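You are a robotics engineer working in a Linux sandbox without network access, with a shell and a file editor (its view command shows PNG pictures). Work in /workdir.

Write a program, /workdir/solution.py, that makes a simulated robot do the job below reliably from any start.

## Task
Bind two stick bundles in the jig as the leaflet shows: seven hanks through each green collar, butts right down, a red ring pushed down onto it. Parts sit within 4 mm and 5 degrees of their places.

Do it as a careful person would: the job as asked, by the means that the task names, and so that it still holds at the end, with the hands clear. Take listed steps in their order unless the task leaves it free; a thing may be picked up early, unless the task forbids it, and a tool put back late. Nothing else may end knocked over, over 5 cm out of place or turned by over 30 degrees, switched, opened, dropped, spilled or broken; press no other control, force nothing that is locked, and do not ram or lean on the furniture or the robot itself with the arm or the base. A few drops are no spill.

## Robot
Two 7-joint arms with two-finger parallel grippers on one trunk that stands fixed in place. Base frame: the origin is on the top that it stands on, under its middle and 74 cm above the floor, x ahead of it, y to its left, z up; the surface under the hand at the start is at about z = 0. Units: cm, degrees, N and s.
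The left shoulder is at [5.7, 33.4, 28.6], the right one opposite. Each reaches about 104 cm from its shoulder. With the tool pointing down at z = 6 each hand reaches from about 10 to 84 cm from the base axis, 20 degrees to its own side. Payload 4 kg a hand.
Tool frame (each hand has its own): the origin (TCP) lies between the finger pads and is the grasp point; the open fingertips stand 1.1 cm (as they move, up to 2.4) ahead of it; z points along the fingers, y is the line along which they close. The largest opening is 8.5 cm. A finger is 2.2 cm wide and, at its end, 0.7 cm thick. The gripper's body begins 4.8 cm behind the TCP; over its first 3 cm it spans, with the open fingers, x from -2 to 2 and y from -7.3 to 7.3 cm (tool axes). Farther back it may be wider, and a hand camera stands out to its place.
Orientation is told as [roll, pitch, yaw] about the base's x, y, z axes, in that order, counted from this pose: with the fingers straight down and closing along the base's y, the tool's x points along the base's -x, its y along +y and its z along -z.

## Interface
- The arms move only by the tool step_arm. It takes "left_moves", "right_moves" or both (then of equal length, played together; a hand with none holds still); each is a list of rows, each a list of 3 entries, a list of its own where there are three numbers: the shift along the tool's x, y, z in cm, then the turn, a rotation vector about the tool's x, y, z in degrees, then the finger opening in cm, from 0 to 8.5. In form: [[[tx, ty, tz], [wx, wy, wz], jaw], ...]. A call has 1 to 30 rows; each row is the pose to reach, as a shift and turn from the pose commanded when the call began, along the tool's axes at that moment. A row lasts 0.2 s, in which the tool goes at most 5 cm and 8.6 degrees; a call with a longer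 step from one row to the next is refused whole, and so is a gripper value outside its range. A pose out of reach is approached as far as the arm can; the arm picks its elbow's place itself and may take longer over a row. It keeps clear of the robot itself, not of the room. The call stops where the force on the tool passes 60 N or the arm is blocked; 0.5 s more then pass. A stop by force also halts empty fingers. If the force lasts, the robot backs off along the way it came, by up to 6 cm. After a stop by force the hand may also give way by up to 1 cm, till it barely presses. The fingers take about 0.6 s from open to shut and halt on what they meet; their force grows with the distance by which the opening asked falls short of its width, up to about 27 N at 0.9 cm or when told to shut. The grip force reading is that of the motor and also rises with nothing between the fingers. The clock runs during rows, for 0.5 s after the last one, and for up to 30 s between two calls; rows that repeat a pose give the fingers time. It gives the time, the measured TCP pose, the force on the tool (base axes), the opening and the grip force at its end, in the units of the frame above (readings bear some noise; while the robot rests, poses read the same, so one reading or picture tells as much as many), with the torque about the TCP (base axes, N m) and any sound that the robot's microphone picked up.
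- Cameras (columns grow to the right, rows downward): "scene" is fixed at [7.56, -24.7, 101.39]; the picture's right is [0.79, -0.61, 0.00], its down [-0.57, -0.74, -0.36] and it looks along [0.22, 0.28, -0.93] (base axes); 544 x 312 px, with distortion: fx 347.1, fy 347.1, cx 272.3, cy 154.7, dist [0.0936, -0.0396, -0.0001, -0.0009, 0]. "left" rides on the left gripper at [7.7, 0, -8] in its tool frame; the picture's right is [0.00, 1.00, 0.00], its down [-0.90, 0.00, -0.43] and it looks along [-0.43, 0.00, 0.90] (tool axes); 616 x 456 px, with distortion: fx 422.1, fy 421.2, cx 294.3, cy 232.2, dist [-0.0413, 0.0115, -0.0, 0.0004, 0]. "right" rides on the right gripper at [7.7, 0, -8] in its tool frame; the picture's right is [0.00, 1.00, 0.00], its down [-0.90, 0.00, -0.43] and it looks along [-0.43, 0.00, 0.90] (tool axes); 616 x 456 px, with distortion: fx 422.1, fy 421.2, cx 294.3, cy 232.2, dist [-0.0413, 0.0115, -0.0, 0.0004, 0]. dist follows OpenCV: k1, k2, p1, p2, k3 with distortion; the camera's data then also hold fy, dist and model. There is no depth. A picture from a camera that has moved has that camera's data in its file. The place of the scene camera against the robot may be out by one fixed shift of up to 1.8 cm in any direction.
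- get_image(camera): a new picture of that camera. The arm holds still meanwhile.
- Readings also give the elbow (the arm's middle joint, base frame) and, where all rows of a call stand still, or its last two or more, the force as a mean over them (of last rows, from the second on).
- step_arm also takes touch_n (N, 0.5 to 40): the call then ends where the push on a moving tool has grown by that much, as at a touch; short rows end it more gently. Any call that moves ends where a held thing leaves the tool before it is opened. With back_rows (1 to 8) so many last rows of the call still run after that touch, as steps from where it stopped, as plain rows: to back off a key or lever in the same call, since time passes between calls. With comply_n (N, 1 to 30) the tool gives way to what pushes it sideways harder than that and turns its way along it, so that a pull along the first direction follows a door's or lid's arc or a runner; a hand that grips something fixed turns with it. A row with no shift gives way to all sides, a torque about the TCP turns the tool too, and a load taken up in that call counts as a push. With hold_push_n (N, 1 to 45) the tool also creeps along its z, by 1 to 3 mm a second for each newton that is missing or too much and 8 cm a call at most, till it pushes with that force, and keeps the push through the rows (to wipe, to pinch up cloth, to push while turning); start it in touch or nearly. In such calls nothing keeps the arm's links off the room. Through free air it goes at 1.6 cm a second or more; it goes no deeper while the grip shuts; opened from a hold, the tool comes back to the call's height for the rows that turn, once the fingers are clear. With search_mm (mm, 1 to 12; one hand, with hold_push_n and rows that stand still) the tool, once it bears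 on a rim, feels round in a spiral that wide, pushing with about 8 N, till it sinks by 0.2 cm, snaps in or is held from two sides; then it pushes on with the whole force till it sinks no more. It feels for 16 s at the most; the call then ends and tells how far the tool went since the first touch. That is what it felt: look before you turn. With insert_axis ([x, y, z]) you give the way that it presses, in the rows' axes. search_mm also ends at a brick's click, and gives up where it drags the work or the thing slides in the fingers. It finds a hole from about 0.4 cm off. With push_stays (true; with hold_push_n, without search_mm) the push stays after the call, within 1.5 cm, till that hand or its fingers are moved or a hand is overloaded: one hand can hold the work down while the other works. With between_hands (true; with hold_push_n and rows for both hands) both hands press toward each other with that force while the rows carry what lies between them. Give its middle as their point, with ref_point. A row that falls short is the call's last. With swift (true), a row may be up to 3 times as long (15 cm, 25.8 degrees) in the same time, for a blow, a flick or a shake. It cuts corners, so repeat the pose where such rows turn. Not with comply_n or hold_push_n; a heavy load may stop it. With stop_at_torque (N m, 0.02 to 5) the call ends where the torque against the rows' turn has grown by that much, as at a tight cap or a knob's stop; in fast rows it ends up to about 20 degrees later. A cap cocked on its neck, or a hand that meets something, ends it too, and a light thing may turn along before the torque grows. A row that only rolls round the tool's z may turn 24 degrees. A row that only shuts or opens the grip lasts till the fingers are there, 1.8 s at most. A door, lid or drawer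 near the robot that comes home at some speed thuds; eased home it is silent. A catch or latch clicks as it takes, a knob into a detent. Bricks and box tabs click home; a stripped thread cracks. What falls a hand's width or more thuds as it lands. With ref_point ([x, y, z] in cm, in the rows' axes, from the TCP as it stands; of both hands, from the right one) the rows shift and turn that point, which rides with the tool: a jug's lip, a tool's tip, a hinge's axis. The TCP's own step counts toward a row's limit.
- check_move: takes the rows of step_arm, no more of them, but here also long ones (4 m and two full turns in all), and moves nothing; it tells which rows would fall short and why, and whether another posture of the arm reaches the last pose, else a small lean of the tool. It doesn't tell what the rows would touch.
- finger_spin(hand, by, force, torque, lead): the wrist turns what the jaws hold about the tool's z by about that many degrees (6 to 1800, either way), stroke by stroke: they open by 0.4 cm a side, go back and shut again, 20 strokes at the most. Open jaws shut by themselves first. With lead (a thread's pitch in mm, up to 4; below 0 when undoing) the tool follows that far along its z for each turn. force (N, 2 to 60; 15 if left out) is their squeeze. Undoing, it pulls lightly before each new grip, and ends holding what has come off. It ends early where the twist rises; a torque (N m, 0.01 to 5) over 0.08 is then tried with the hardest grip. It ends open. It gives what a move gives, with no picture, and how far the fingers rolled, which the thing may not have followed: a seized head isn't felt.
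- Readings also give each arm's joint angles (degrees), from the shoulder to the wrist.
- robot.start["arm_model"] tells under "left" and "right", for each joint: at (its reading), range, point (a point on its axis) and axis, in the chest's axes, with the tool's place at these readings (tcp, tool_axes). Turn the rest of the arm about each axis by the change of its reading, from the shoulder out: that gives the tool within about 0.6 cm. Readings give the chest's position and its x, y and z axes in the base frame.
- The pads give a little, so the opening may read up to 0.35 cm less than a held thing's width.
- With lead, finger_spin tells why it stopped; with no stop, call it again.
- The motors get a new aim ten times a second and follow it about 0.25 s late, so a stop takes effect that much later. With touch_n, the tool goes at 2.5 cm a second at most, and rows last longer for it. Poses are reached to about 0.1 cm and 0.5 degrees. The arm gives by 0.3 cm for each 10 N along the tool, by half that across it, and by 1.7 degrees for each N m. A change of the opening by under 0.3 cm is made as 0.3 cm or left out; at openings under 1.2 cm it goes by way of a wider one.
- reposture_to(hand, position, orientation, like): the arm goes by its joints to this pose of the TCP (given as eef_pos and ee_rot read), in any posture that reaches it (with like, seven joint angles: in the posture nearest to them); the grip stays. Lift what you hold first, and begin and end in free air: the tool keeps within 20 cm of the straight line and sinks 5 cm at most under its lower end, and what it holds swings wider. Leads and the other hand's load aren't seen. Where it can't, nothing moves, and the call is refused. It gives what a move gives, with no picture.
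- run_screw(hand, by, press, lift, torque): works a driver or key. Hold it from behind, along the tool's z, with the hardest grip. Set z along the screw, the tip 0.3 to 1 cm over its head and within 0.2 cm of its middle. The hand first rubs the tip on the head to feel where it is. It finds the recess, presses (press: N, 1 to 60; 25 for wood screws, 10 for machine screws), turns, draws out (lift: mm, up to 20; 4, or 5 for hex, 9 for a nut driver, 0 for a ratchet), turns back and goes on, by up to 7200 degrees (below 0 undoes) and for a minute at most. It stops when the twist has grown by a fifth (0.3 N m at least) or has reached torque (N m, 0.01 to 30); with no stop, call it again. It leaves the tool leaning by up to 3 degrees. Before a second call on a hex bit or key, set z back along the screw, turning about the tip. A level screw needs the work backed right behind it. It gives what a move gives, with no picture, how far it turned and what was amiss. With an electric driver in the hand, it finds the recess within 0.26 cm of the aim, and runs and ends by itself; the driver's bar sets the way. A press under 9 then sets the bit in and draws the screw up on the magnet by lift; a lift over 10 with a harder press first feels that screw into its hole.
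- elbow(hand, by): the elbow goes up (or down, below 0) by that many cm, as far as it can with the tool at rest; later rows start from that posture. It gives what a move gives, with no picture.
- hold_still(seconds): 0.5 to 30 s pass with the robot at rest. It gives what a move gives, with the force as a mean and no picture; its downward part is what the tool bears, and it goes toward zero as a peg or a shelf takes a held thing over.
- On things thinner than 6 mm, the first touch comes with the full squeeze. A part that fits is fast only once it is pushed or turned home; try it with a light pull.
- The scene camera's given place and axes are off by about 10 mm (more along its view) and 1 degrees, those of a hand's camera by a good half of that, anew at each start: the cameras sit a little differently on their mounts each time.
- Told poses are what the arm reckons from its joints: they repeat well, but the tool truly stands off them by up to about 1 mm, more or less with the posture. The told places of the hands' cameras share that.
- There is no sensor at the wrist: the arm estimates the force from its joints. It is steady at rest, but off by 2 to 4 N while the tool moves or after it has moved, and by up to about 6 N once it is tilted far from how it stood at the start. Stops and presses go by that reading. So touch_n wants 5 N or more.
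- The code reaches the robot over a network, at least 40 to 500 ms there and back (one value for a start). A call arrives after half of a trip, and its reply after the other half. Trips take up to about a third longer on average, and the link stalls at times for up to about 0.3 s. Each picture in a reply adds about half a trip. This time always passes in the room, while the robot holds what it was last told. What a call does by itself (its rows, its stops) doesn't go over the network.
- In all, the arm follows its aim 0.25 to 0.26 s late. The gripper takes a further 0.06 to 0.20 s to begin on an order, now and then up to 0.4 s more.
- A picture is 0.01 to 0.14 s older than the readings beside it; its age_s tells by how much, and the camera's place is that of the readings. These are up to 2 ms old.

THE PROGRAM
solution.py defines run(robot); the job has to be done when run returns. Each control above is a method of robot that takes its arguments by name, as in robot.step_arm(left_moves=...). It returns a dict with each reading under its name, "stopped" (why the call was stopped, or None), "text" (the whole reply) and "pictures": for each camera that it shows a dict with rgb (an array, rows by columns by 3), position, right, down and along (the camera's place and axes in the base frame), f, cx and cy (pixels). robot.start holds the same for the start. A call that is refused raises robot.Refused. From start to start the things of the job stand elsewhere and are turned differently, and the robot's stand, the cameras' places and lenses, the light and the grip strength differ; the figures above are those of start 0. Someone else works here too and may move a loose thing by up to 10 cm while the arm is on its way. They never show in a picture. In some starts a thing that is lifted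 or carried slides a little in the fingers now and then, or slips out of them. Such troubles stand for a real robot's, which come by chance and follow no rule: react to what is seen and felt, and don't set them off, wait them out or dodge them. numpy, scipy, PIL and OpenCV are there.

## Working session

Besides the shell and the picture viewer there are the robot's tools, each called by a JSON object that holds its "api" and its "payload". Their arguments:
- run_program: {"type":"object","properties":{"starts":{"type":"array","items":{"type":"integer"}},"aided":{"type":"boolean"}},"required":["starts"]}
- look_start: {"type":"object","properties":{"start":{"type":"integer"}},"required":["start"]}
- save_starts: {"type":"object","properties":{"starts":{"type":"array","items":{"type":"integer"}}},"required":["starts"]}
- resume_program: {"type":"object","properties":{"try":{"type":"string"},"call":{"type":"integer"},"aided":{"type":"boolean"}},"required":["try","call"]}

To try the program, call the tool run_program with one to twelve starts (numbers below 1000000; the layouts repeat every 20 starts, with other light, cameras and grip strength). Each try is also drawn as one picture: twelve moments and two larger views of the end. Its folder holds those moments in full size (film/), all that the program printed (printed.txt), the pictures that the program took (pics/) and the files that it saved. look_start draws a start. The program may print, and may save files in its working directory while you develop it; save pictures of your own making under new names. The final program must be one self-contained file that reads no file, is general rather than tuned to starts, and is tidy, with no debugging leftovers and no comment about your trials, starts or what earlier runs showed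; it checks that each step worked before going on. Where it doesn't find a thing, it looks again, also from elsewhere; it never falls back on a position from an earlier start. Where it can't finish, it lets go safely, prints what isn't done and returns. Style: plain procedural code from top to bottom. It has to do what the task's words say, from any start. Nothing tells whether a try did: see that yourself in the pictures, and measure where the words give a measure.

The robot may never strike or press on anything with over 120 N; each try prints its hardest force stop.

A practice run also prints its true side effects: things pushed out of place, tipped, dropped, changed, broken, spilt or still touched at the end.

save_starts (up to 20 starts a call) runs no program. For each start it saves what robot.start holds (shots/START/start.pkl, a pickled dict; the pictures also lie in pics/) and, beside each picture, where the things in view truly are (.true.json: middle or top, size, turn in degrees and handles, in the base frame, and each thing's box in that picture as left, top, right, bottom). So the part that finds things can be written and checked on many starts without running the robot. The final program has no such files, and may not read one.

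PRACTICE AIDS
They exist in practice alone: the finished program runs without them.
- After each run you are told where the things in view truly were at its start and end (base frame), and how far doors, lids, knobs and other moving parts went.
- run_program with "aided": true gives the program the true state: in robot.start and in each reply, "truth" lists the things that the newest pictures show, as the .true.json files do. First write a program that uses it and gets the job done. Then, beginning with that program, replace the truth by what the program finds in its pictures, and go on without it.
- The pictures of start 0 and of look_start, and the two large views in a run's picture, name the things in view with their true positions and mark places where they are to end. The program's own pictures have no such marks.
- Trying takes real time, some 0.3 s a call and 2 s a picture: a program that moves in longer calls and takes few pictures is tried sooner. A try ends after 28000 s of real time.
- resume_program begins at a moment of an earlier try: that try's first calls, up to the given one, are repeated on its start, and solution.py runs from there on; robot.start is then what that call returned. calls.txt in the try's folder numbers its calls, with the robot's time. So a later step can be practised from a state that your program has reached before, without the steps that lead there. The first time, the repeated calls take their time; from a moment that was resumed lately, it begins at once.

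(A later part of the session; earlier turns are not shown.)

```bash
cd /workdir; cat solution.py | tail -150; cat scratch/hank1.py; cat scratch/v.py
```

```text
    r = st.last
    print(tag, h, 't', r['clock'], 'pos', r[h + '_eef_pos'], 'cmd', np.round(st.cmd[h][0], 2), 'rot', r[h + '_ee_rot'], 'F', r[h + '_force'], 'T', r[h + '_torque'], 'w', r[h + '_gripper_width'], r[h + '_finger_force'], 'q', r[h + '_joint angles'], 'pics', list(r.get('pictures', {})))

def snap(cam, tag=''):
    r = st.robot.get_image(camera=cam)
    st.n += 1
    pickle.dump({k: v for k, v in r.items()}, open(f'snap_{st.n:03d}_{tag}.pkl', 'wb'))
    return r

def look_pose(h, target, dist, az, el):
    """tool pose whose camera looks at target from dist; az is view heading, el the angle below horizontal"""
    a, e = np.radians([az, el])
    along = np.array([np.cos(a) * np.cos(e), np.sin(a) * np.cos(e), -np.sin(e)])
    right = np.array([-np.sin(a), np.cos(a), 0])
    down = np.cross(along, right)
    Ct = np.array([[0, 1, 0], [-0.9015, 0, -0.4329], [-0.4329, 0, 0.9015]]).T
    R = np.column_stack([right, down, along]) @ Ct.T
    R = Rot.from_matrix(R).as_matrix()
    p = np.array(target) - dist * along - R @ np.array([7.7, 0, -8])
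    return p, R
from scipy.optimize import least_squares
from scipy.spatial.transform import Rotation as Rot
from scipy.ndimage import map_coordinates
def frame(p,c):
    A=np.column_stack([p['right'],p['down'],p['along']])
    return p['position']+A@c[:3], A@Rot.from_rotvec(c[3:],degrees=True).as_matrix()
def proj(p,X,c):
    t,A=frame(p,c)
    q=(np.atleast_2d(X)-t)@A
    x,y=q[:,0]/q[:,2],q[:,1]/q[:,2]; r2=x*x+y*y; k1,k2,p1,p2,k3=p['dist']
    g=1+k1*r2+k2*r2*r2
    return np.c_[p['f']*(x*g+2*p1*x*y+p2*(r2+2*x*x))+p['cx'],p['fy']*(y*g+p1*(r2+2*y*y)+2*p2*x*y)+p['cy']]
def circle(c,r,n=60):
    a=np.arange(n)*2*np.pi/n
    return np.array(c)+r*np.c_[np.cos(a),np.sin(a),0*a], np.c_[-np.sin(a),np.cos(a),0*a]
def line(a,b,n=20):
    a,b=np.array(a,float),np.array(b,float)
    return a+(b-a)*((np.arange(n)+.5)/n)[:,None], np.tile((b-a)/np.linalg.norm(b-a),(n,1))
def edges(p,X,T,c,w):
    uv=proj(p,X,c); t=proj(p,X+0.01*T,c)-uv; t/=np.linalg.norm(t,axis=1)[:,None]
    n=np.c_[t[:,1],-t[:,0]]
    s=np.arange(-w-1,w+1.01,0.5)
    img=p['rgb'].astype(np.float32)
    prof=0
    for k in (-1,0,1):
        q=(uv[:,None]+s[None,:,None]*n[:,None]+k*t[:,None]).astype(np.float32)
        prof=prof+cv2.remap(img,q[...,0],q[...,1],cv2.INTER_LINEAR,borderMode=cv2.BORDER_REPLICATE)/3
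    g=np.linalg.norm(prof[:,3:]-prof[:,:-3],axis=2); sm=(s[3:]+s[:-3])/2
    i=np.clip(g.argmax(1),1,g.shape[1]-2); r=np.arange(len(i))
    a,b,d=g[r,i-1],g[r,i],g[r,i+1]
    off=sm[i]+0.5*np.clip(0.5*(a-d)/np.minimum(a-2*b+d,-1e-6),-1,1)
    ok=(b>=a)&(b>=d)&(b>8)&(uv[:,0]>3)&(uv[:,0]<612)&(uv[:,1]>3)&(uv[:,1]<452)
    return uv+off[:,None]*n,n,ok
def draw(p,c,Xs,sc=2,col=(0,255,0)):
    im=cv2.resize(p['rgb'][:,:,::-1],None,fx=sc,fy=sc,interpolation=cv2.INTER_CUBIC)
    for u in proj(p,Xs,c):
        if abs(u).max()<3000: cv2.circle(im,tuple(np.round(((u+.5)*sc-.5)*16).astype(int)),12,col,-1,cv2.LINE_AA,4)
    return im

CAL = np.array([0.176,0.747,0.046,-0.031,-0.473,0.389])
J = np.array([34.68, 0.916, 0])
def samp(img,uv): return cv2.remap(img,uv[...,0].astype(np.float32),uv[...,1].astype(np.float32),cv2.INTER_LINEAR)
def hank_arc(eye,base,lean,h,r,n=9,span=65):
    ax=np.array([lean[0],lean[1],1.]);ax/=np.linalg.norm(ax)
    C=base+ax*h; e=eye-C; e-=ax*(e@ax); e/=np.linalg.norm(e); f=np.cross(ax,e)
    a=np.radians(np.linspace(-span,span,n))[:,None]
    return C+r*(np.cos(a)*e+np.sin(a)*f), -np.sin(a)*e+np.cos(a)*f
def ridge(p,X,T,w):
    uv=proj(p,X,CAL); t=proj(p,X+0.01*T,CAL)-uv; t/=np.linalg.norm(t,axis=1)[:,None]
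    n=np.c_[t[:,1],-t[:,0]]; s=np.arange(-w,w+.01,0.1)
    g=samp(cv2.GaussianBlur(p['rgb'][...,2].astype(np.float32),(0,0),0.8),uv[:,None]+s[None,:,None]*n[:,None])
    from scipy.ndimage import gaussian_filter1d
    g=gaussian_filter1d(g,5,axis=1)
    i=g.argmax(1); return uv+s[i][:,None]*n,n,(i>0)&(i<len(s)-1)
def fit_hank(p,base,top):
    """base: butt guess; top: point at the grip (25 cm up the hank)"""
    eye=frame(p,CAL)[0]
    v0=np.r_[base,top[:2]]; v=v0.copy()
    def arcs(v):
        return [hank_arc(eye,v[:3],(v[3:5]-v[:2])/25,h,0.595) for h in (7.8,15.33)]
    for w in (8,5,3,2,2):
        O=[ridge(p,X,T,w) for X,T in arcs(v)]
        s=least_squares(lambda v:np.concatenate([((proj(p,X,CAL)-o[0])*o[1]).sum(1)[o[2]] for (X,T),o in zip(arcs(v),O)]+[(v-v0)*[.1,.1,10,3,3]]),v,loss='soft_l1',f_scale=0.5); v=s.x
    return v
from scipy.ndimage import gaussian_filter1d, map_coordinates
def yellow(p):
    im=np.log(p['rgb'].astype(np.float32)+12)
    return (im[...,0]+im[...,1])/2-im[...,2]
def fit_hank(p,B,G,dbg=None):
    """B butt guess, G point 25 cm up the axis"""
    eye=frame(p,CAL)[0]; Y=yellow(p); L=np.log(p['rgb'][...,2].astype(np.float32)+12)
    B=np.array(B,float);G=np.array(G,float)
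    def axes():
        ax=(G-B)/np.linalg.norm(G-B); e=eye-B; e-=ax*(e@ax); e/=np.linalg.norm(e); return ax,e,np.cross(ax,e)
    def at(img,X): return samp(img,proj(p,X.reshape(-1,3),CAL).reshape(X.shape[:-1]+(2,)))
    ax,e,f=axes()
    hs=np.arange(2,19,0.25); ts=np.arange(-2.5,2.51,0.025)
    strip=at(Y,B+hs[:,None,None]*ax+ts[None,:,None]*f)
    g=np.clip(gaussian_filter1d(strip,3,axis=1,order=1)*10,-.2,.2)
    box=np.roll(g,23,1)-np.roll(g,-23,1)
    tb,tg=np.meshgrid(np.arange(-1.5,1.51,0.02),np.arange(-.5,.51,0.02),indexing='ij')
    t=tb[...,None]+(tg-tb)[...,None]*hs/25
    sc=map_coordinates(box,[np.broadcast_to(np.arange(len(hs)),t.shape),(t-ts[0])/0.025],order=1).mean(-1)
    k=np.unravel_index(sc.argmax(),sc.shape)
    B+=tb[k]*f; G+=tg[k]*f
    ax,e,f=axes()
    a=np.radians(np.linspace(-50,50,11))[:,None]
    hs=np.arange(-6,22,0.02)
    ring=np.cos(a)*e+np.sin(a)*f
    X=B+hs[:,None,None]*ax+0.595*ring
    y=at(Y,X).mean(1); l=at(L,X).mean(1)
    if dbg is not None: dbg.update(hs=hs,y=y,l=l,sc=sc.max(),B=B.copy())
    seen=[]
    for h0,sg in ((7.8,18),(15.33,11)):
        r=gaussian_filter1d(y-0.5*l,sg,order=2)
        m=np.abs(hs-h0)<3; seen.append(hs[m][r[m].argmax()])
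    yb=at(Y,B+hs[:,None,None]*ax+0.54*ring).mean(1)
    r=gaussian_filter1d(yb,25,order=1); m=np.abs(hs)<5; hb=hs[m][r[m].argmax()]
    U=proj(p,np.array([B+h*ax+r*e for h,r in ((hb,.54),(seen[0],.595),(seen[1],.595))]),CAL)
    def res(v):
        b=B+v[0]*e+v[2]*ax; g=G+v[1]*e+v[2]*ax; a=(g-b)/25
        d=proj(p,np.array([b+h*a+r*e for h,r in ((0,.54),(7.8,.595),(15.33,.595))]),CAL)-U
        return np.r_[d[:,1]/[.6,.3,.3],v[1]/0.1,v[2]/0.1]
    s=least_squares(res,np.zeros(3)); v=s.x
    if dbg is not None: dbg.update(seen=np.round([hb]+seen,2),res=s.fun.round(1))
    return np.r_[B+v[0]*e+v[2]*ax,G+v[1]*e+v[2]*ax]

def run(robot):
    init(robot)
    h = 'right'
    V = rpy(0, 0, -90)
    S = J + [0, -7, 0]
    move('left', [36.8, 55, 40])
    C = np.array([22.86, 25.82, 0])
    W = rpy(0, 0, 0)
    move(h, [25, 0, 36], W, jaw=6.5); show(h)
    move(h, C + [0, 0, 30]); show(h)
    move(h, C + [0, 0, 10]); show(h); snap(h, 'ring')
    move(h, C + [0, 0, 2.5], step=2); show(h)
    move(h, jaw=0); show(h); snap(h, 'held')
    move(h, C + [0, 0, 32], step=3); show(h)
    move(h, S + [0, 0, 32], V, step=3); show(h); snap(h, 'held')
    move(h, S + [0, 0, 29.3], V, step=1); show(h); snap(h, 'held')
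    for z in (28, 27, 26, 25, 24):
        r = move(h, S + [0, 0, z], step=0.1, touch_n=5); show(h); snap(h, 'on')
        if r['stopped']: break
    move(h, jaw=6, hold=3); show(h); print(st.last['text']); snap(h, 'open')
    move(h, S + [0, 0, 36], V)
    p, R = look_pose(h, S + [0, 0, 18], 30, 0, 40)
    move(h, [20, -6, 36], rpy(0, 0, 0), jaw=8.5); move(h, p, R); snap(h, 'side')
from scipy.ndimage import gaussian_filter1d, map_coordinates
def yellow(p):
    im=np.log(p['rgb'].astype(np.float32)+12)
    return (im[...,0]+im[...,1])/2-im[...,2]
def fit_hank(p,B,G,dbg=None):
    """B butt guess, G point 25 cm up the axis"""
    eye=frame(p,CAL)[0]; Y=yellow(p); L=np.log(p['rgb'][...,2].astype(np.float32)+12)
    B=np.array(B,float);G=np.array(G,float)
    def axes():
        ax=(G-B)/np.linalg.norm(G-B); e=eye-B; e-=ax*(e@ax); e/=np.linalg.norm(e); return ax,e,np.cross(ax,e)
    def at(img,X): return samp(img,proj(p,X.reshape(-1,3),CAL).reshape(X.shape[:-1]+(2,)))
    ax,e,f=axes()
    hs=np.arange(2,19,0.25); ts=np.arange(-2.5,2.51,0.025)
    strip=at(Y,B+hs[:,None,None]*ax+ts[None,:,None]*f)
    g=np.clip(gaussian_filter1d(strip,3,axis=1,order=1)*10,-.2,.2)
    box=np.roll(g,23,1)-np.roll(g,-23,1)
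    tb,tg=np.meshgrid(np.arange(-1.5,1.51,0.02),np.arange(-.5,.51,0.02),indexing='ij')
    t=tb[...,None]+(tg-tb)[...,None]*hs/25
    sc=map_coordinates(box,[np.broadcast_to(np.arange(len(hs)),t.shape),(t-ts[0])/0.025],order=1).mean(-1)
    k=np.unravel_index(sc.argmax(),sc.shape)
    B+=tb[k]*f; G+=tg[k]*f
    ax,e,f=axes()
    a=np.radians(np.linspace(-50,50,11))[:,None]
    hs=np.arange(-6,22,0.02)
    ring=np.cos(a)*e+np.sin(a)*f
    X=B+hs[:,None,None]*ax+0.595*ring
    y=at(Y,X).mean(1); l=at(L,X).mean(1)
    if dbg is not None: dbg.update(hs=hs,y=y,l=l,sc=sc.max(),B=B.copy())
    seen=[]
    for h0,sg in ((7.8,18),(15.33,11)):
        r=gaussian_filter1d(y-0.5*l,sg,order=2)
        m=np.abs(hs-h0)<3; seen.append(hs[m][r[m].argmax()])
    yb=at(Y,B+hs[:,None,None]*ax+0.54*ring).mean(1)
    r=gaussian_filter1d(yb,25,order=1); m=np.abs(hs)<5; hb=hs[m][r[m].argmax()]
    U=proj(p,np.array([B+h*ax+r*e for h,r in ((hb,.54),(seen[0],.595),(seen[1],.595))]),CAL)
    def res(v):
        b=B+v[0]*e+v[2]*ax; g=G+v[1]*e+v[2]*ax; a=(g-b)/25
        d=proj(p,np.array([b+h*a+r*e for h,r in ((0,.54),(7.8,.595),(15.33,.595))]),CAL)-U
        return np.r_[d[:,1]/[.6,.3,.3],v[1]/0.1,v[2]/0.1]
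    s=least_squares(res,np.zeros(3)); v=s.x
    if dbg is not None: dbg.update(seen=np.round([hb]+seen,2),res=s.fun.round(1))
    return np.r_[B+v[0]*e+v[2]*ax,G+v[1]*e+v[2]*ax]
import sys, cv2, numpy as np
# usage: v.py out scale cols file[:x0,y0,x1,y1] ...
out, sc, cols = sys.argv[1], float(sys.argv[2]), int(sys.argv[3])
ims=[]
for a in sys.argv[4:]:
    f,*c=a.split(':')
    im=cv2.imread(f)
    if c:
        x0,y0,x1,y1=map(int,c[0].split(',')); im=im[y0:y1,x0:x1]
    im=cv2.resize(im,None,fx=sc,fy=sc,interpolation=cv2.INTER_CUBIC)
    cv2.putText(im,f.split('/')[-1][:-4],(4,14),0,0.5,(0,255,255),1)
    ims.append(im)
H=max(i.shape[0] for i in ims);W=max(i.shape[1] for i in ims)
ims=[cv2.copyMakeBorder(i,0,H-i.shape[0],0,W-i.shape[1],0) for i in ims]
while len(ims)%cols: ims.append(np.zeros_like(ims[0]))
cv2.imwrite(out,np.vstack([np.hstack(ims[i:i+cols]) for i in range(0,len(ims),cols)]))
```

View /workdir/start0/pics/000_scene.png

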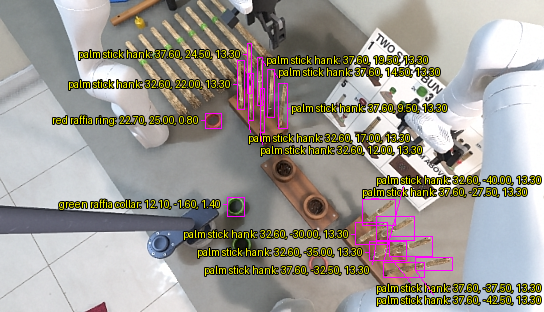

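```bash
cd /workdir; ls runs/002_start1/pics | head -50; cat > scratch/t2.py <<'E'
import json,glob,pickle,numpy as np
for s in range(20):
    seen={}
    for f in glob.glob(f'shots/{s}/**/*.true.json',recursive=True):
        d=json.load(open(f))
        L=d if isinstance(d,list) else d.get('things',d)
        for t in L:
            seen[(t['name'],tuple(np.round(t.get('middle',t.get('top')),1)))]=1
    print(s,[(n[:5],tuple(map(float,p[:2]))) for n,p in seen if 'hank' not in n])
    H=np.array([p for n,p in seen if 'hank' in n]); print('    hanks x',np.unique(H[:,0]),'y',H[:,1].min(),H[:,1].max())
E
python3 scratch/t2.py; ls shots/0 shots/0/pics
```

```text
000_left.json
000_left.png
000_right.json
000_right.png
000_scene.json
000_scene.png
004_right.json
004_right.png
007_right.json
007_right.png
010_right.json
010_right.png
012_right.json
012_right.png
014_right.json
014_right.png
020_right.json
020_right.png
021_scene.json
021_scene.png
shots/0:
pics
start.pkl

shots/0/pics:
000_left.json
000_left.png
000_left.true.json
000_right.json
000_right.png
000_right.true.json
000_scene.json
000_scene.png
000_scene.true.jsonTraceback (most recent call last):
  File "/workdir/scratch/t2.py", line 8, in <module>
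    seen[(t['name'],tuple(np.round(t.get('middle',t.get('top')),1)))]=1
                          ~~~~~~~~^^^^^^^^^^^^^^^^^^^^^^^^^^^^^^^^
    return _wrapfunc(a, 'round', decimals=decimals, out=out)
    return _wrapit(obj, method, *args, **kwds)
    result = getattr(arr, method)(*args, **kwds)
TypeError: unsupported operand type(s) for *: 'NoneType' and 'float'
```

```bash
cd /workdir; python3 - <<'E'
import pickle,numpy as np
np.set_printoptions(precision=3,suppress=True)
d=pickle.load(open('shots/1/start.pkl','rb'))
print(d.keys())
print(d['arm_model'])
for k in d:
    if k not in('pictures','arm_model','text','truth'): print(k,d[k])
E
cat runs/007_start1/printed.txt | tail -30
```

```text
dict_keys(['stopped', 'text', 'clock', 'left_eef_pos', 'left_ee_rot', 'left_force', 'left_torque', 'left_gripper_width', 'left_finger_force', 'left_joint angles', 'left_elbow', 'right_eef_pos', 'right_ee_rot', 'right_force', 'right_torque', 'right_gripper_width', 'right_finger_force', 'right_joint angles', 'right_elbow', 'chest position', 'chest axes', 'pictures', 'arm_model'])
{'left': {'at': [117.07, -30.98, 69.75, 98.12, 29.0, 93.1, 131.35], 'range': [[-175.0, 175.0], [-126.0, 126.0], [-175.0, 175.0], [2.0, 145.0], [-175.0, 175.0], [-117.0, 117.0], [-175.0, 175.0]], 'point': [[6.0, 33.0, -12.83], [6.48, 32.76, 0.0], [11.97, 42.11, 18.04], [16.47, 51.39, 36.39], [29.8, 35.43, 37.84], [36.79, 27.48, 38.43], [36.8, 27.47, 21.68]], 'axis': [[0.0, 0.0, -1.0], [0.8905, -0.455, 0.0], [0.2342, 0.4584, 0.8574], [0.6742, 0.5588, -0.4829], [0.6603, -0.749, 0.0552], [0.75, 0.6614, 0.0014], [0.0017, 0.0001, -1.0]], 'slides': [False, False, False, False, False, False, False], 'tcp': [36.83, 27.48, 7.48], 'tool_axes': [[-1.0, -0.001, -0.0017], [-0.001, 1.0, 0.0001], [0.0017, 0.0001, -1.0]]},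 'right': {'at': [41.71, 16.24, -1.88, 72.12, 0.53, 91.59, 136.54], 'range': [[-175.0, 175.0], [-126.0, 126.0], [-175.0, 175.0], [2.0, 145.0], [-175.0, 175.0], [-117.0, 117.0], [-175.0, 175.0]], 'point': [[6.0, -33.0, -12.83], [6.36, -33.4, 0.0], [11.17, -29.96, 20.2], [15.13, -25.59, 40.41], [29.8, -10.78, 41.01], [37.47, -3.48, 41.31], [37.47, -3.46, 24.57]], 'axis': [[0.0, 0.0, 1.0], [-0.6653, 0.7466, 0.0], [-0.2088, -0.1861, -0.9601], [-0.6884, 0.7253, 0.0092], [-0.7252, -0.688, -0.0287], [-0.6882, 0.7255, -0.0001], [-0.0007, -0.0006, 1.0]], 'slides': [False, False, False, False, False, False, False], 'tcp': [37.49, -3.45, 10.36], 'tool_axes': [[-1.0, -0.0006, -0.0007], [-0.0006, 1.0, 0.0006], [0.0007, 0.0006, -1.0]]}}
stopped None
clock 0.0
left_eef_pos [36.83, 27.49, 36.05]
left_ee_rot [0.0, -0.1, 0.1]
left_force [0.0, 0.0, 0.0]
left_torque [0.0, 0.0, 0.0]
left_gripper_width 8.5
left_finger_force 0.0
left_joint angles [117.1, -31.0, 69.8, 98.1, 29.0, 93.1, 131.4]
left_elbow [16.52, 51.4, 65.02]
right_eef_pos [37.49, -3.43, 38.93]
right_ee_rot [0.0, 0.0, 0.1]
right_force [0.0, 0.0, 0.0]
right_torque [0.0, 0.0, 0.0]
right_gripper_width 8.5
right_finger_force 0.1
right_joint angles [41.7, 16.2, -1.9, 72.1, 0.5, 91.6, 136.5]
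right_elbow [15.11, -25.59, 69.01]
chest position [0.0, 0.01, 28.57]
chest axes [[1.0, 0.0004, 0.0], [-0.0004, 1.0, 0.0], [0.0, 0.0, 1.0]]
 right t 316.9 pos [34.65, -6.15, 29.22] cmd [34.68 -6.08 29.3 ] rot [0.0, 0.0, -89.9] F [0.2, 1.1, 0.5] T [-0.24, -0.09, -0.01] w 4.87 31.6 q [33.4, 13.3, -12.1, 94.4, 2.9, 72.6, 44.1] pics []
 right t 321.7 pos [34.67, -6.12, 27.88] cmd [34.68 -6.08 28.  ] rot [-0.1, 0.0, -89.9] F [1.0, 0.6, 0.5] T [-0.12, 0.25, -0.04] w 4.87 31.7 q [33.4, 14.0, -12.1, 96.1, 3.1, 70.3, 43.9] pics []
 right t 325.6 pos [34.68, -6.11, 26.93] cmd [34.68 -6.08 27.  ] rot [-0.1, 0.0, -89.9] F [0.6, 0.6, 0.4] T [0.07, 0.18, -0.07] w 4.87 31.4 q [33.4, 14.5, -12.1, 97.3, 3.2, 68.5, 43.8] pics []
 right t 329.5 pos [34.66, -6.14, 25.91] cmd [34.68 -6.08 26.  ] rot [0.0, 0.0, -89.9] F [0.7, 0.9, -0.3] T [-0.13, 0.11, -0.07] w 4.87 31.7 q [33.4, 15.0, -12.1, 98.7, 3.4, 66.7, 43.6] pics []
 right t 333.3 pos [34.67, -6.14, 24.91] cmd [34.68 -6.08 25.  ] rot [0.0, 0.0, -89.9] F [0.1, 0.9, -0.2] T [-0.14, -0.04, -0.05] w 4.87 31.6 q [35.3, 15.4, -9.8, 99.9, 2.9, 64.9, 44.2] pics []
 right t 337.1 pos [34.7, -6.12, 23.92] cmd [34.68 -6.08 24.  ] rot [0.0, 0.0, -89.9] F [0.9, 0.7, 0.3] T [-0.22, 0.11, -0.15] w 4.87 32.0 q [35.2, 16.1, -9.8, 101.1, 3.0, 63.2, 44.1] pics []
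 right t 339.9 pos [34.7, -6.12, 23.93] cmd [34.68 -6.08 24.  ] rot [0.0, 0.0, -89.9] F [1.0, 0.7, 0.3] T [-0.23, 0.1, -0.15] w 5.95 0.1 q [35.2, 16.1, -9.8, 101.1, 3.0, 63.2, 44.1] pics []
clock: 339.9
left_eef_pos: [36.79, 54.99, 39.99]
left_ee_rot: [0.0, -0.1, 0.1]
left_force: [-1.1, -1.8, -0.9]
left_mean force: [-1.18, -1.9, -0.86]
left_torque: [0.27, -0.2, 0.06]
left_gripper_width: 8.5
left_finger_force: 0.0
left_joint angles: [96.1, -48.9, 62.7, 81.3, 48.3, 116.0, 162.0]
left_elbow: [10.21, 64.1, 56.68]
right_eef_pos: [34.7, -6.12, 23.93]
right_ee_rot: [0.0, 0.0, -89.9]
right_force: [1.0, 0.7, 0.3]
right_mean force: [0.97, 0.74, 0.34]
right_torque: [-0.23, 0.1, -0.15]
right_gripper_width: 5.95
right_finger_force: 0.1
right_joint angles: [35.2, 16.1, -9.8, 101.1, 3.0, 63.2, 44.1]
right_elbow: [15.69, -26.81, 69.0]
right joints allow a turn about the tool's z of: [290.0, -200.0]
chest position: [0.0, 0.01, 28.57]
chest axes: [[1.0, 0.0, 0.0], [0.0, 1.0, 0.0], [0.0, 0.0, 1.0]]
heard: thud
```

```bash
cd /workdir; head -c 700 shots/0/pics/000_scene.true.json; echo; cat > scratch/t2.py <<'E'
import json,glob,pickle,numpy as np
for s in range(20):
    seen={}
    for f in glob.glob(f'shots/{s}/**/*.true.json',recursive=True):
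        d=json.load(open(f))
        L=d if isinstance(d,list) else d.get('things',d)
        for t in L:
            k=[k for k in t if 'middle' in k or 'cent' in k or 'top' in k][0]
            seen[(t['name'],tuple(np.round(t[k],1)))]=1
    print(s,[(n[:5],tuple(map(float,p[:2]))) for n,p in seen if 'hank' not in n])
    H=np.array([p for n,p in seen if 'hank' in n]); print('    hanks x',np.unique(H[:,0]),'y',H[:,1].min(),H[:,1].max())
E
python3 scratch/t2.py; python3 scratch/v.py scratch/a.png 1 3 runs/002_start1/pics/0{04,07,10,12,14,20}_right.png
```

```text
{"time_s": 0.0, "things": [{"name": "palm stick hank", "centre": [37.6, 24.5, 13.3], "size": [1.2, 1.2, 25.0], "yaw": -90.0, "tilt": 3, "foot_top_z": [0.8, 25.8], "box": [247, 43, 251, 93]}, {"name": "palm stick hank", "centre": [37.6, 19.5, 13.3], "size": [1.2, 1.2, 25.0], "yaw": -90.0, "tilt": 3, "foot_top_z": [0.8, 25.8], "box": [257, 57, 262, 105]}, {"name": "palm stick hank", "centre": [37.6, 14.5, 13.3], "size": [1.2, 1.2, 25.0], "yaw": -90.0, "tilt": 3, "foot_top_z": [0.8, 25.8], "box": [267, 69, 274, 117]}, {"name": "palm stick hank", "centre": [37.6, 9.5, 13.3], "size": [1.2, 1.2, 25.0], "yaw": -90.0, "tilt": 3, "foot_top_z": [0.8, 25.8], "box": [278, 83, 287, 128]}, {"name": "palm 
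0 [('green', (12.1, -1.6)), ('red r', (22.7, 25.0))]
    hanks x [32.6 37.6] y -42.5 24.5
1 [('green', (20.1, 14.8)), ('red r', (22.8, 25.9))]
    hanks x [37.6 42.6] y -32.5 34.5
2 [('green', (19.1, 17.2)), ('red r', (17.0, 32.1))]
    hanks x [37.6 42.6] y -32.5 34.5
3 [('green', (21.2, -0.3)), ('red r', (12.2, 15.9))]
    hanks x [37.6 42.6] y -32.5 34.5
4 [('red r', (29.2, 21.1)), ('green', (19.9, -18.2))]
    hanks x [37.6 42.6] y -37.5 29.5
5 [('green', (17.8, 16.8)), ('red r', (18.1, 27.1))]
    hanks x [32.6 37.6] y -32.5 34.5
6 [('green', (17.4, 18.7)), ('red r', (6.2, 17.5))]
    hanks x [27.6 32.6] y -32.5 34.5
7 [('green', (20.5, -1.5)), ('red r', (21.9, 22.2))]
    hanks x [37.6 42.6] y -42.5 24.5
8 [('green', (18.3, -5.9)), ('red r', (28.1, 18.2))]
    hanks x [37.6 42.6] y -42.5 24.5
9 [('green', (20.7, 14.5)), ('red r', (26.3, 38.0))]
    hanks x [37.6 42.6] y -22.5 44.5
10 [('green', (27.4, 16.4)), ('red r', (24.8, 33.3))]
    hanks x [37.6 42.6] y -32.5 34.5
11 [('green', (25.9, 19.6)), ('green', (24.1, -19.8))]
    hanks x [37.6 42.6] y -32.5 34.5
12 [('green', (18.8, 5.8)), ('red r', (23.2, 16.0))]
    hanks x [32.6 37.6] y -37.5 29.5
13 [('green', (14.8, -3.5)), ('red r', (13.7, 17.3))]
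    hanks x [37.6 42.6] y -42.5 24.5
14 [('green', (14.1, 10.4)), ('red r', (20.1, 29.0))]
    hanks x [37.6 42.6] y -32.5 34.5
15 [('green', (21.8, -5.6)), ('red r', (18.8, 11.7))]
    hanks x [37.6 42.6] y -42.5 24.5
16 [('green', (25.8, 8.9)), ('red r', (20.2, 19.3))]
    hanks x [37.6 42.6] y -42.5 24.5
17 [('green', (23.4, 9.0)), ('red r', (25.4, 28.6))]
    hanks x [37.6 42.6] y -22.5 44.5
18 [('green', (23.3, 23.9)), ('red r', (27.1, 32.1))]
    hanks x [37.6 42.6] y -22.5 44.5
19 [('green', (24.4, 16.9)), ('red r', (16.8, 24.3))]
    hanks x [37.6 42.6] y -32.5 34.5
```

View /workdir/scratch/a.png

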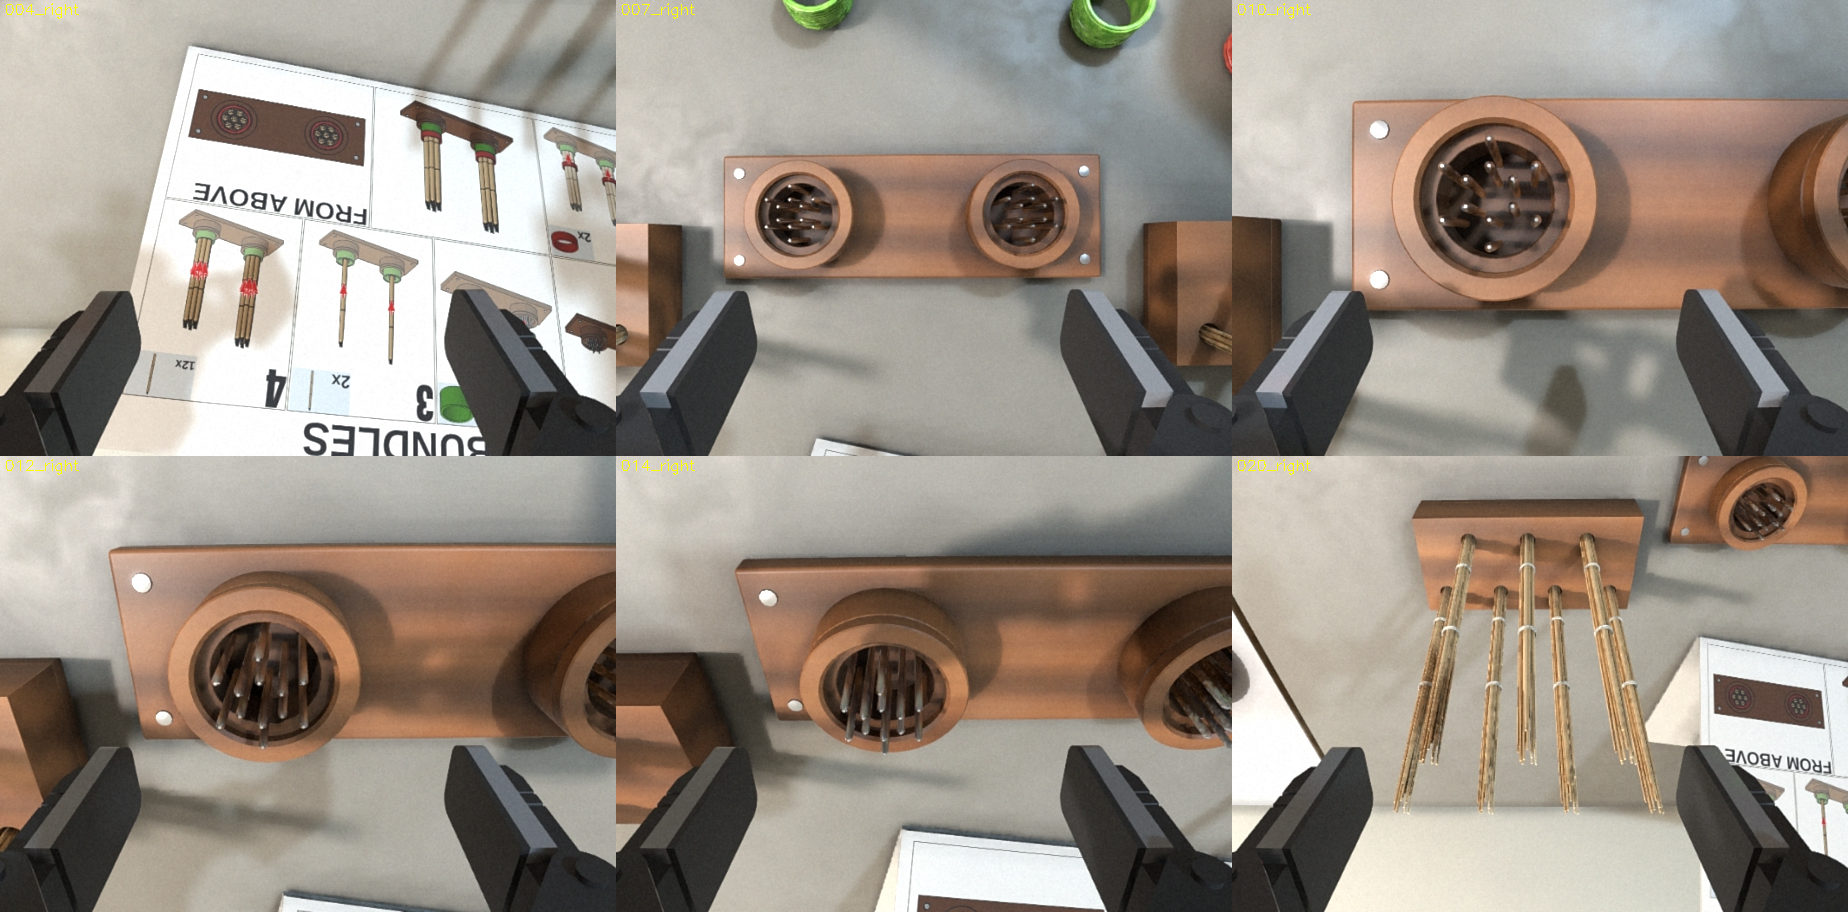

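```bash
mkdir -p /workdir/src; cd /workdir; cat > scratch/collect1.py <<'E'
from types import SimpleNamespace
import numpy as np, cv2
from scipy.spatial.transform import Rotation as Rot
SIDE = {'left': 1, 'right': -1}
CAMERA = np.array([7.7, 0, -8])
bot = SimpleNamespace()
def axes(yaw, pitch):
    return Rot.from_euler('yz', [pitch, yaw], degrees=True).as_matrix() * [-1, 1, -1]
def move(hand, *poses, jaw=None, step=4.0, **until):
    jaw = bot.jaw[hand] if jaw is None else jaw
    way, last = [], bot.aim[hand]
    for pose in poses or [last]:
        pose = np.array([*pose, *last[len(pose):]], float)
        n = int(max(np.linalg.norm((pose - last)[:3]) / step, np.linalg.norm((pose - last)[3:]) / 7.5)) + 1
        way += list(np.linspace(last, pose, n + 1)[1:])
        last = pose
    bot.jaw[hand] = jaw
    for i in range(0, len(way), 30):
        aim, part = bot.aim[hand], way[i:i + 30]
        R = axes(*aim[3:])
        rows = [[((p[:3] - aim[:3]) @ R).tolist(), Rot.from_matrix(R.T @ axes(*p[3:])).as_rotvec(degrees=True).tolist(), float(jaw)] for p in part]
        bot.now = r = bot.robot.step_arm(**{hand + '_moves': rows}, **until)
        bot.aim[hand] = part[-1]
        print(hand, r['clock'], np.round(part[-1], 2), r[hand + '_eef_pos'], r[hand + '_ee_rot'], r[hand + '_joint angles'], r['stopped'])
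        if r['stopped']: return False
    return True
def view(target, height, yaw, pitch):
    R = axes(yaw, pitch)
    along = R @ [-0.433, 0, 0.901]
    eye = np.array([*target, 0]) + along * height / along[2]
    return [*(eye - R @ CAMERA), yaw, pitch]
def run(robot):
    bot.robot = robot; bot.now = robot.start; bot.aim = {}; bot.jaw = {}
    H = np.array([t['centre'] for t in robot.start['truth'] if 'hank' in t['name']])
    J = np.array([H[:, 0].max() - 8.1, H[:, 1].max() - 33.5]); print('J', J)
    for hand in SIDE:
        bot.aim[hand] = np.array([*bot.now[hand + '_eef_pos'], bot.now[hand + '_ee_rot'][2], 0]); bot.jaw[hand] = 8.5
        move(hand, [*bot.aim[hand][:2], max(44, bot.aim[hand][2])])
    for hand, s in SIDE.items():
        r = robot.reposture_to(hand=hand, position=[38, 42 * s, 44], orientation=[0, 0, 90 * s], like=[-16, 10, 0, 80, 0, 90, 106])
        print(r['text']); bot.aim[hand] = np.array([38, 42 * s, 44, 90 * s, 0.])
    for hand, s in SIDE.items():
        park = bot.aim[hand]
        snap = lambda: robot.get_image(camera=hand)
        move(hand, view([27, 30 * s], 55, 90 * s, 25.7)); snap()
        move(hand, view([27, 2 * s], 55, 90 * s, 25.7)); snap()
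        for d, h, yaw, pitch in (([0, 0], 42, 20, 20), ([0, 0], 40, 170, 0), ([11, 3], 40, 90, 0), ([-11, 3], 40, 90, 0), ([0, 0], 40, 90, 35)):
            move(hand, view(J + [d[0], d[1] * s], h, yaw * s, pitch)); snap()
        move(hand, view(J + [3, 24 * s], 42, 90 * s, 10)); snap()
        move(hand, park)
E
cp scratch/collect1.py solution.py; python3 - <<'E'
import json
print(json.load(open('/workdir/runs/002_start1/pics/007_right.json')))
E
```

```text
{'position': [35.15, 0.88, 30.07], 'right': [-0.0023, 1.0, 0.0014], 'down': [1.0, 0.0024, -0.0035], 'along': [-0.0035, 0.0014, -1.0], 'f': 422.1, 'cx': 294.3, 'cy': 232.2, 'fy': 421.2, 'dist': [-0.0413, 0.0115, -0.0, 0.0004, 0], 'model': 'radial', 'age_s': 0.088}
```

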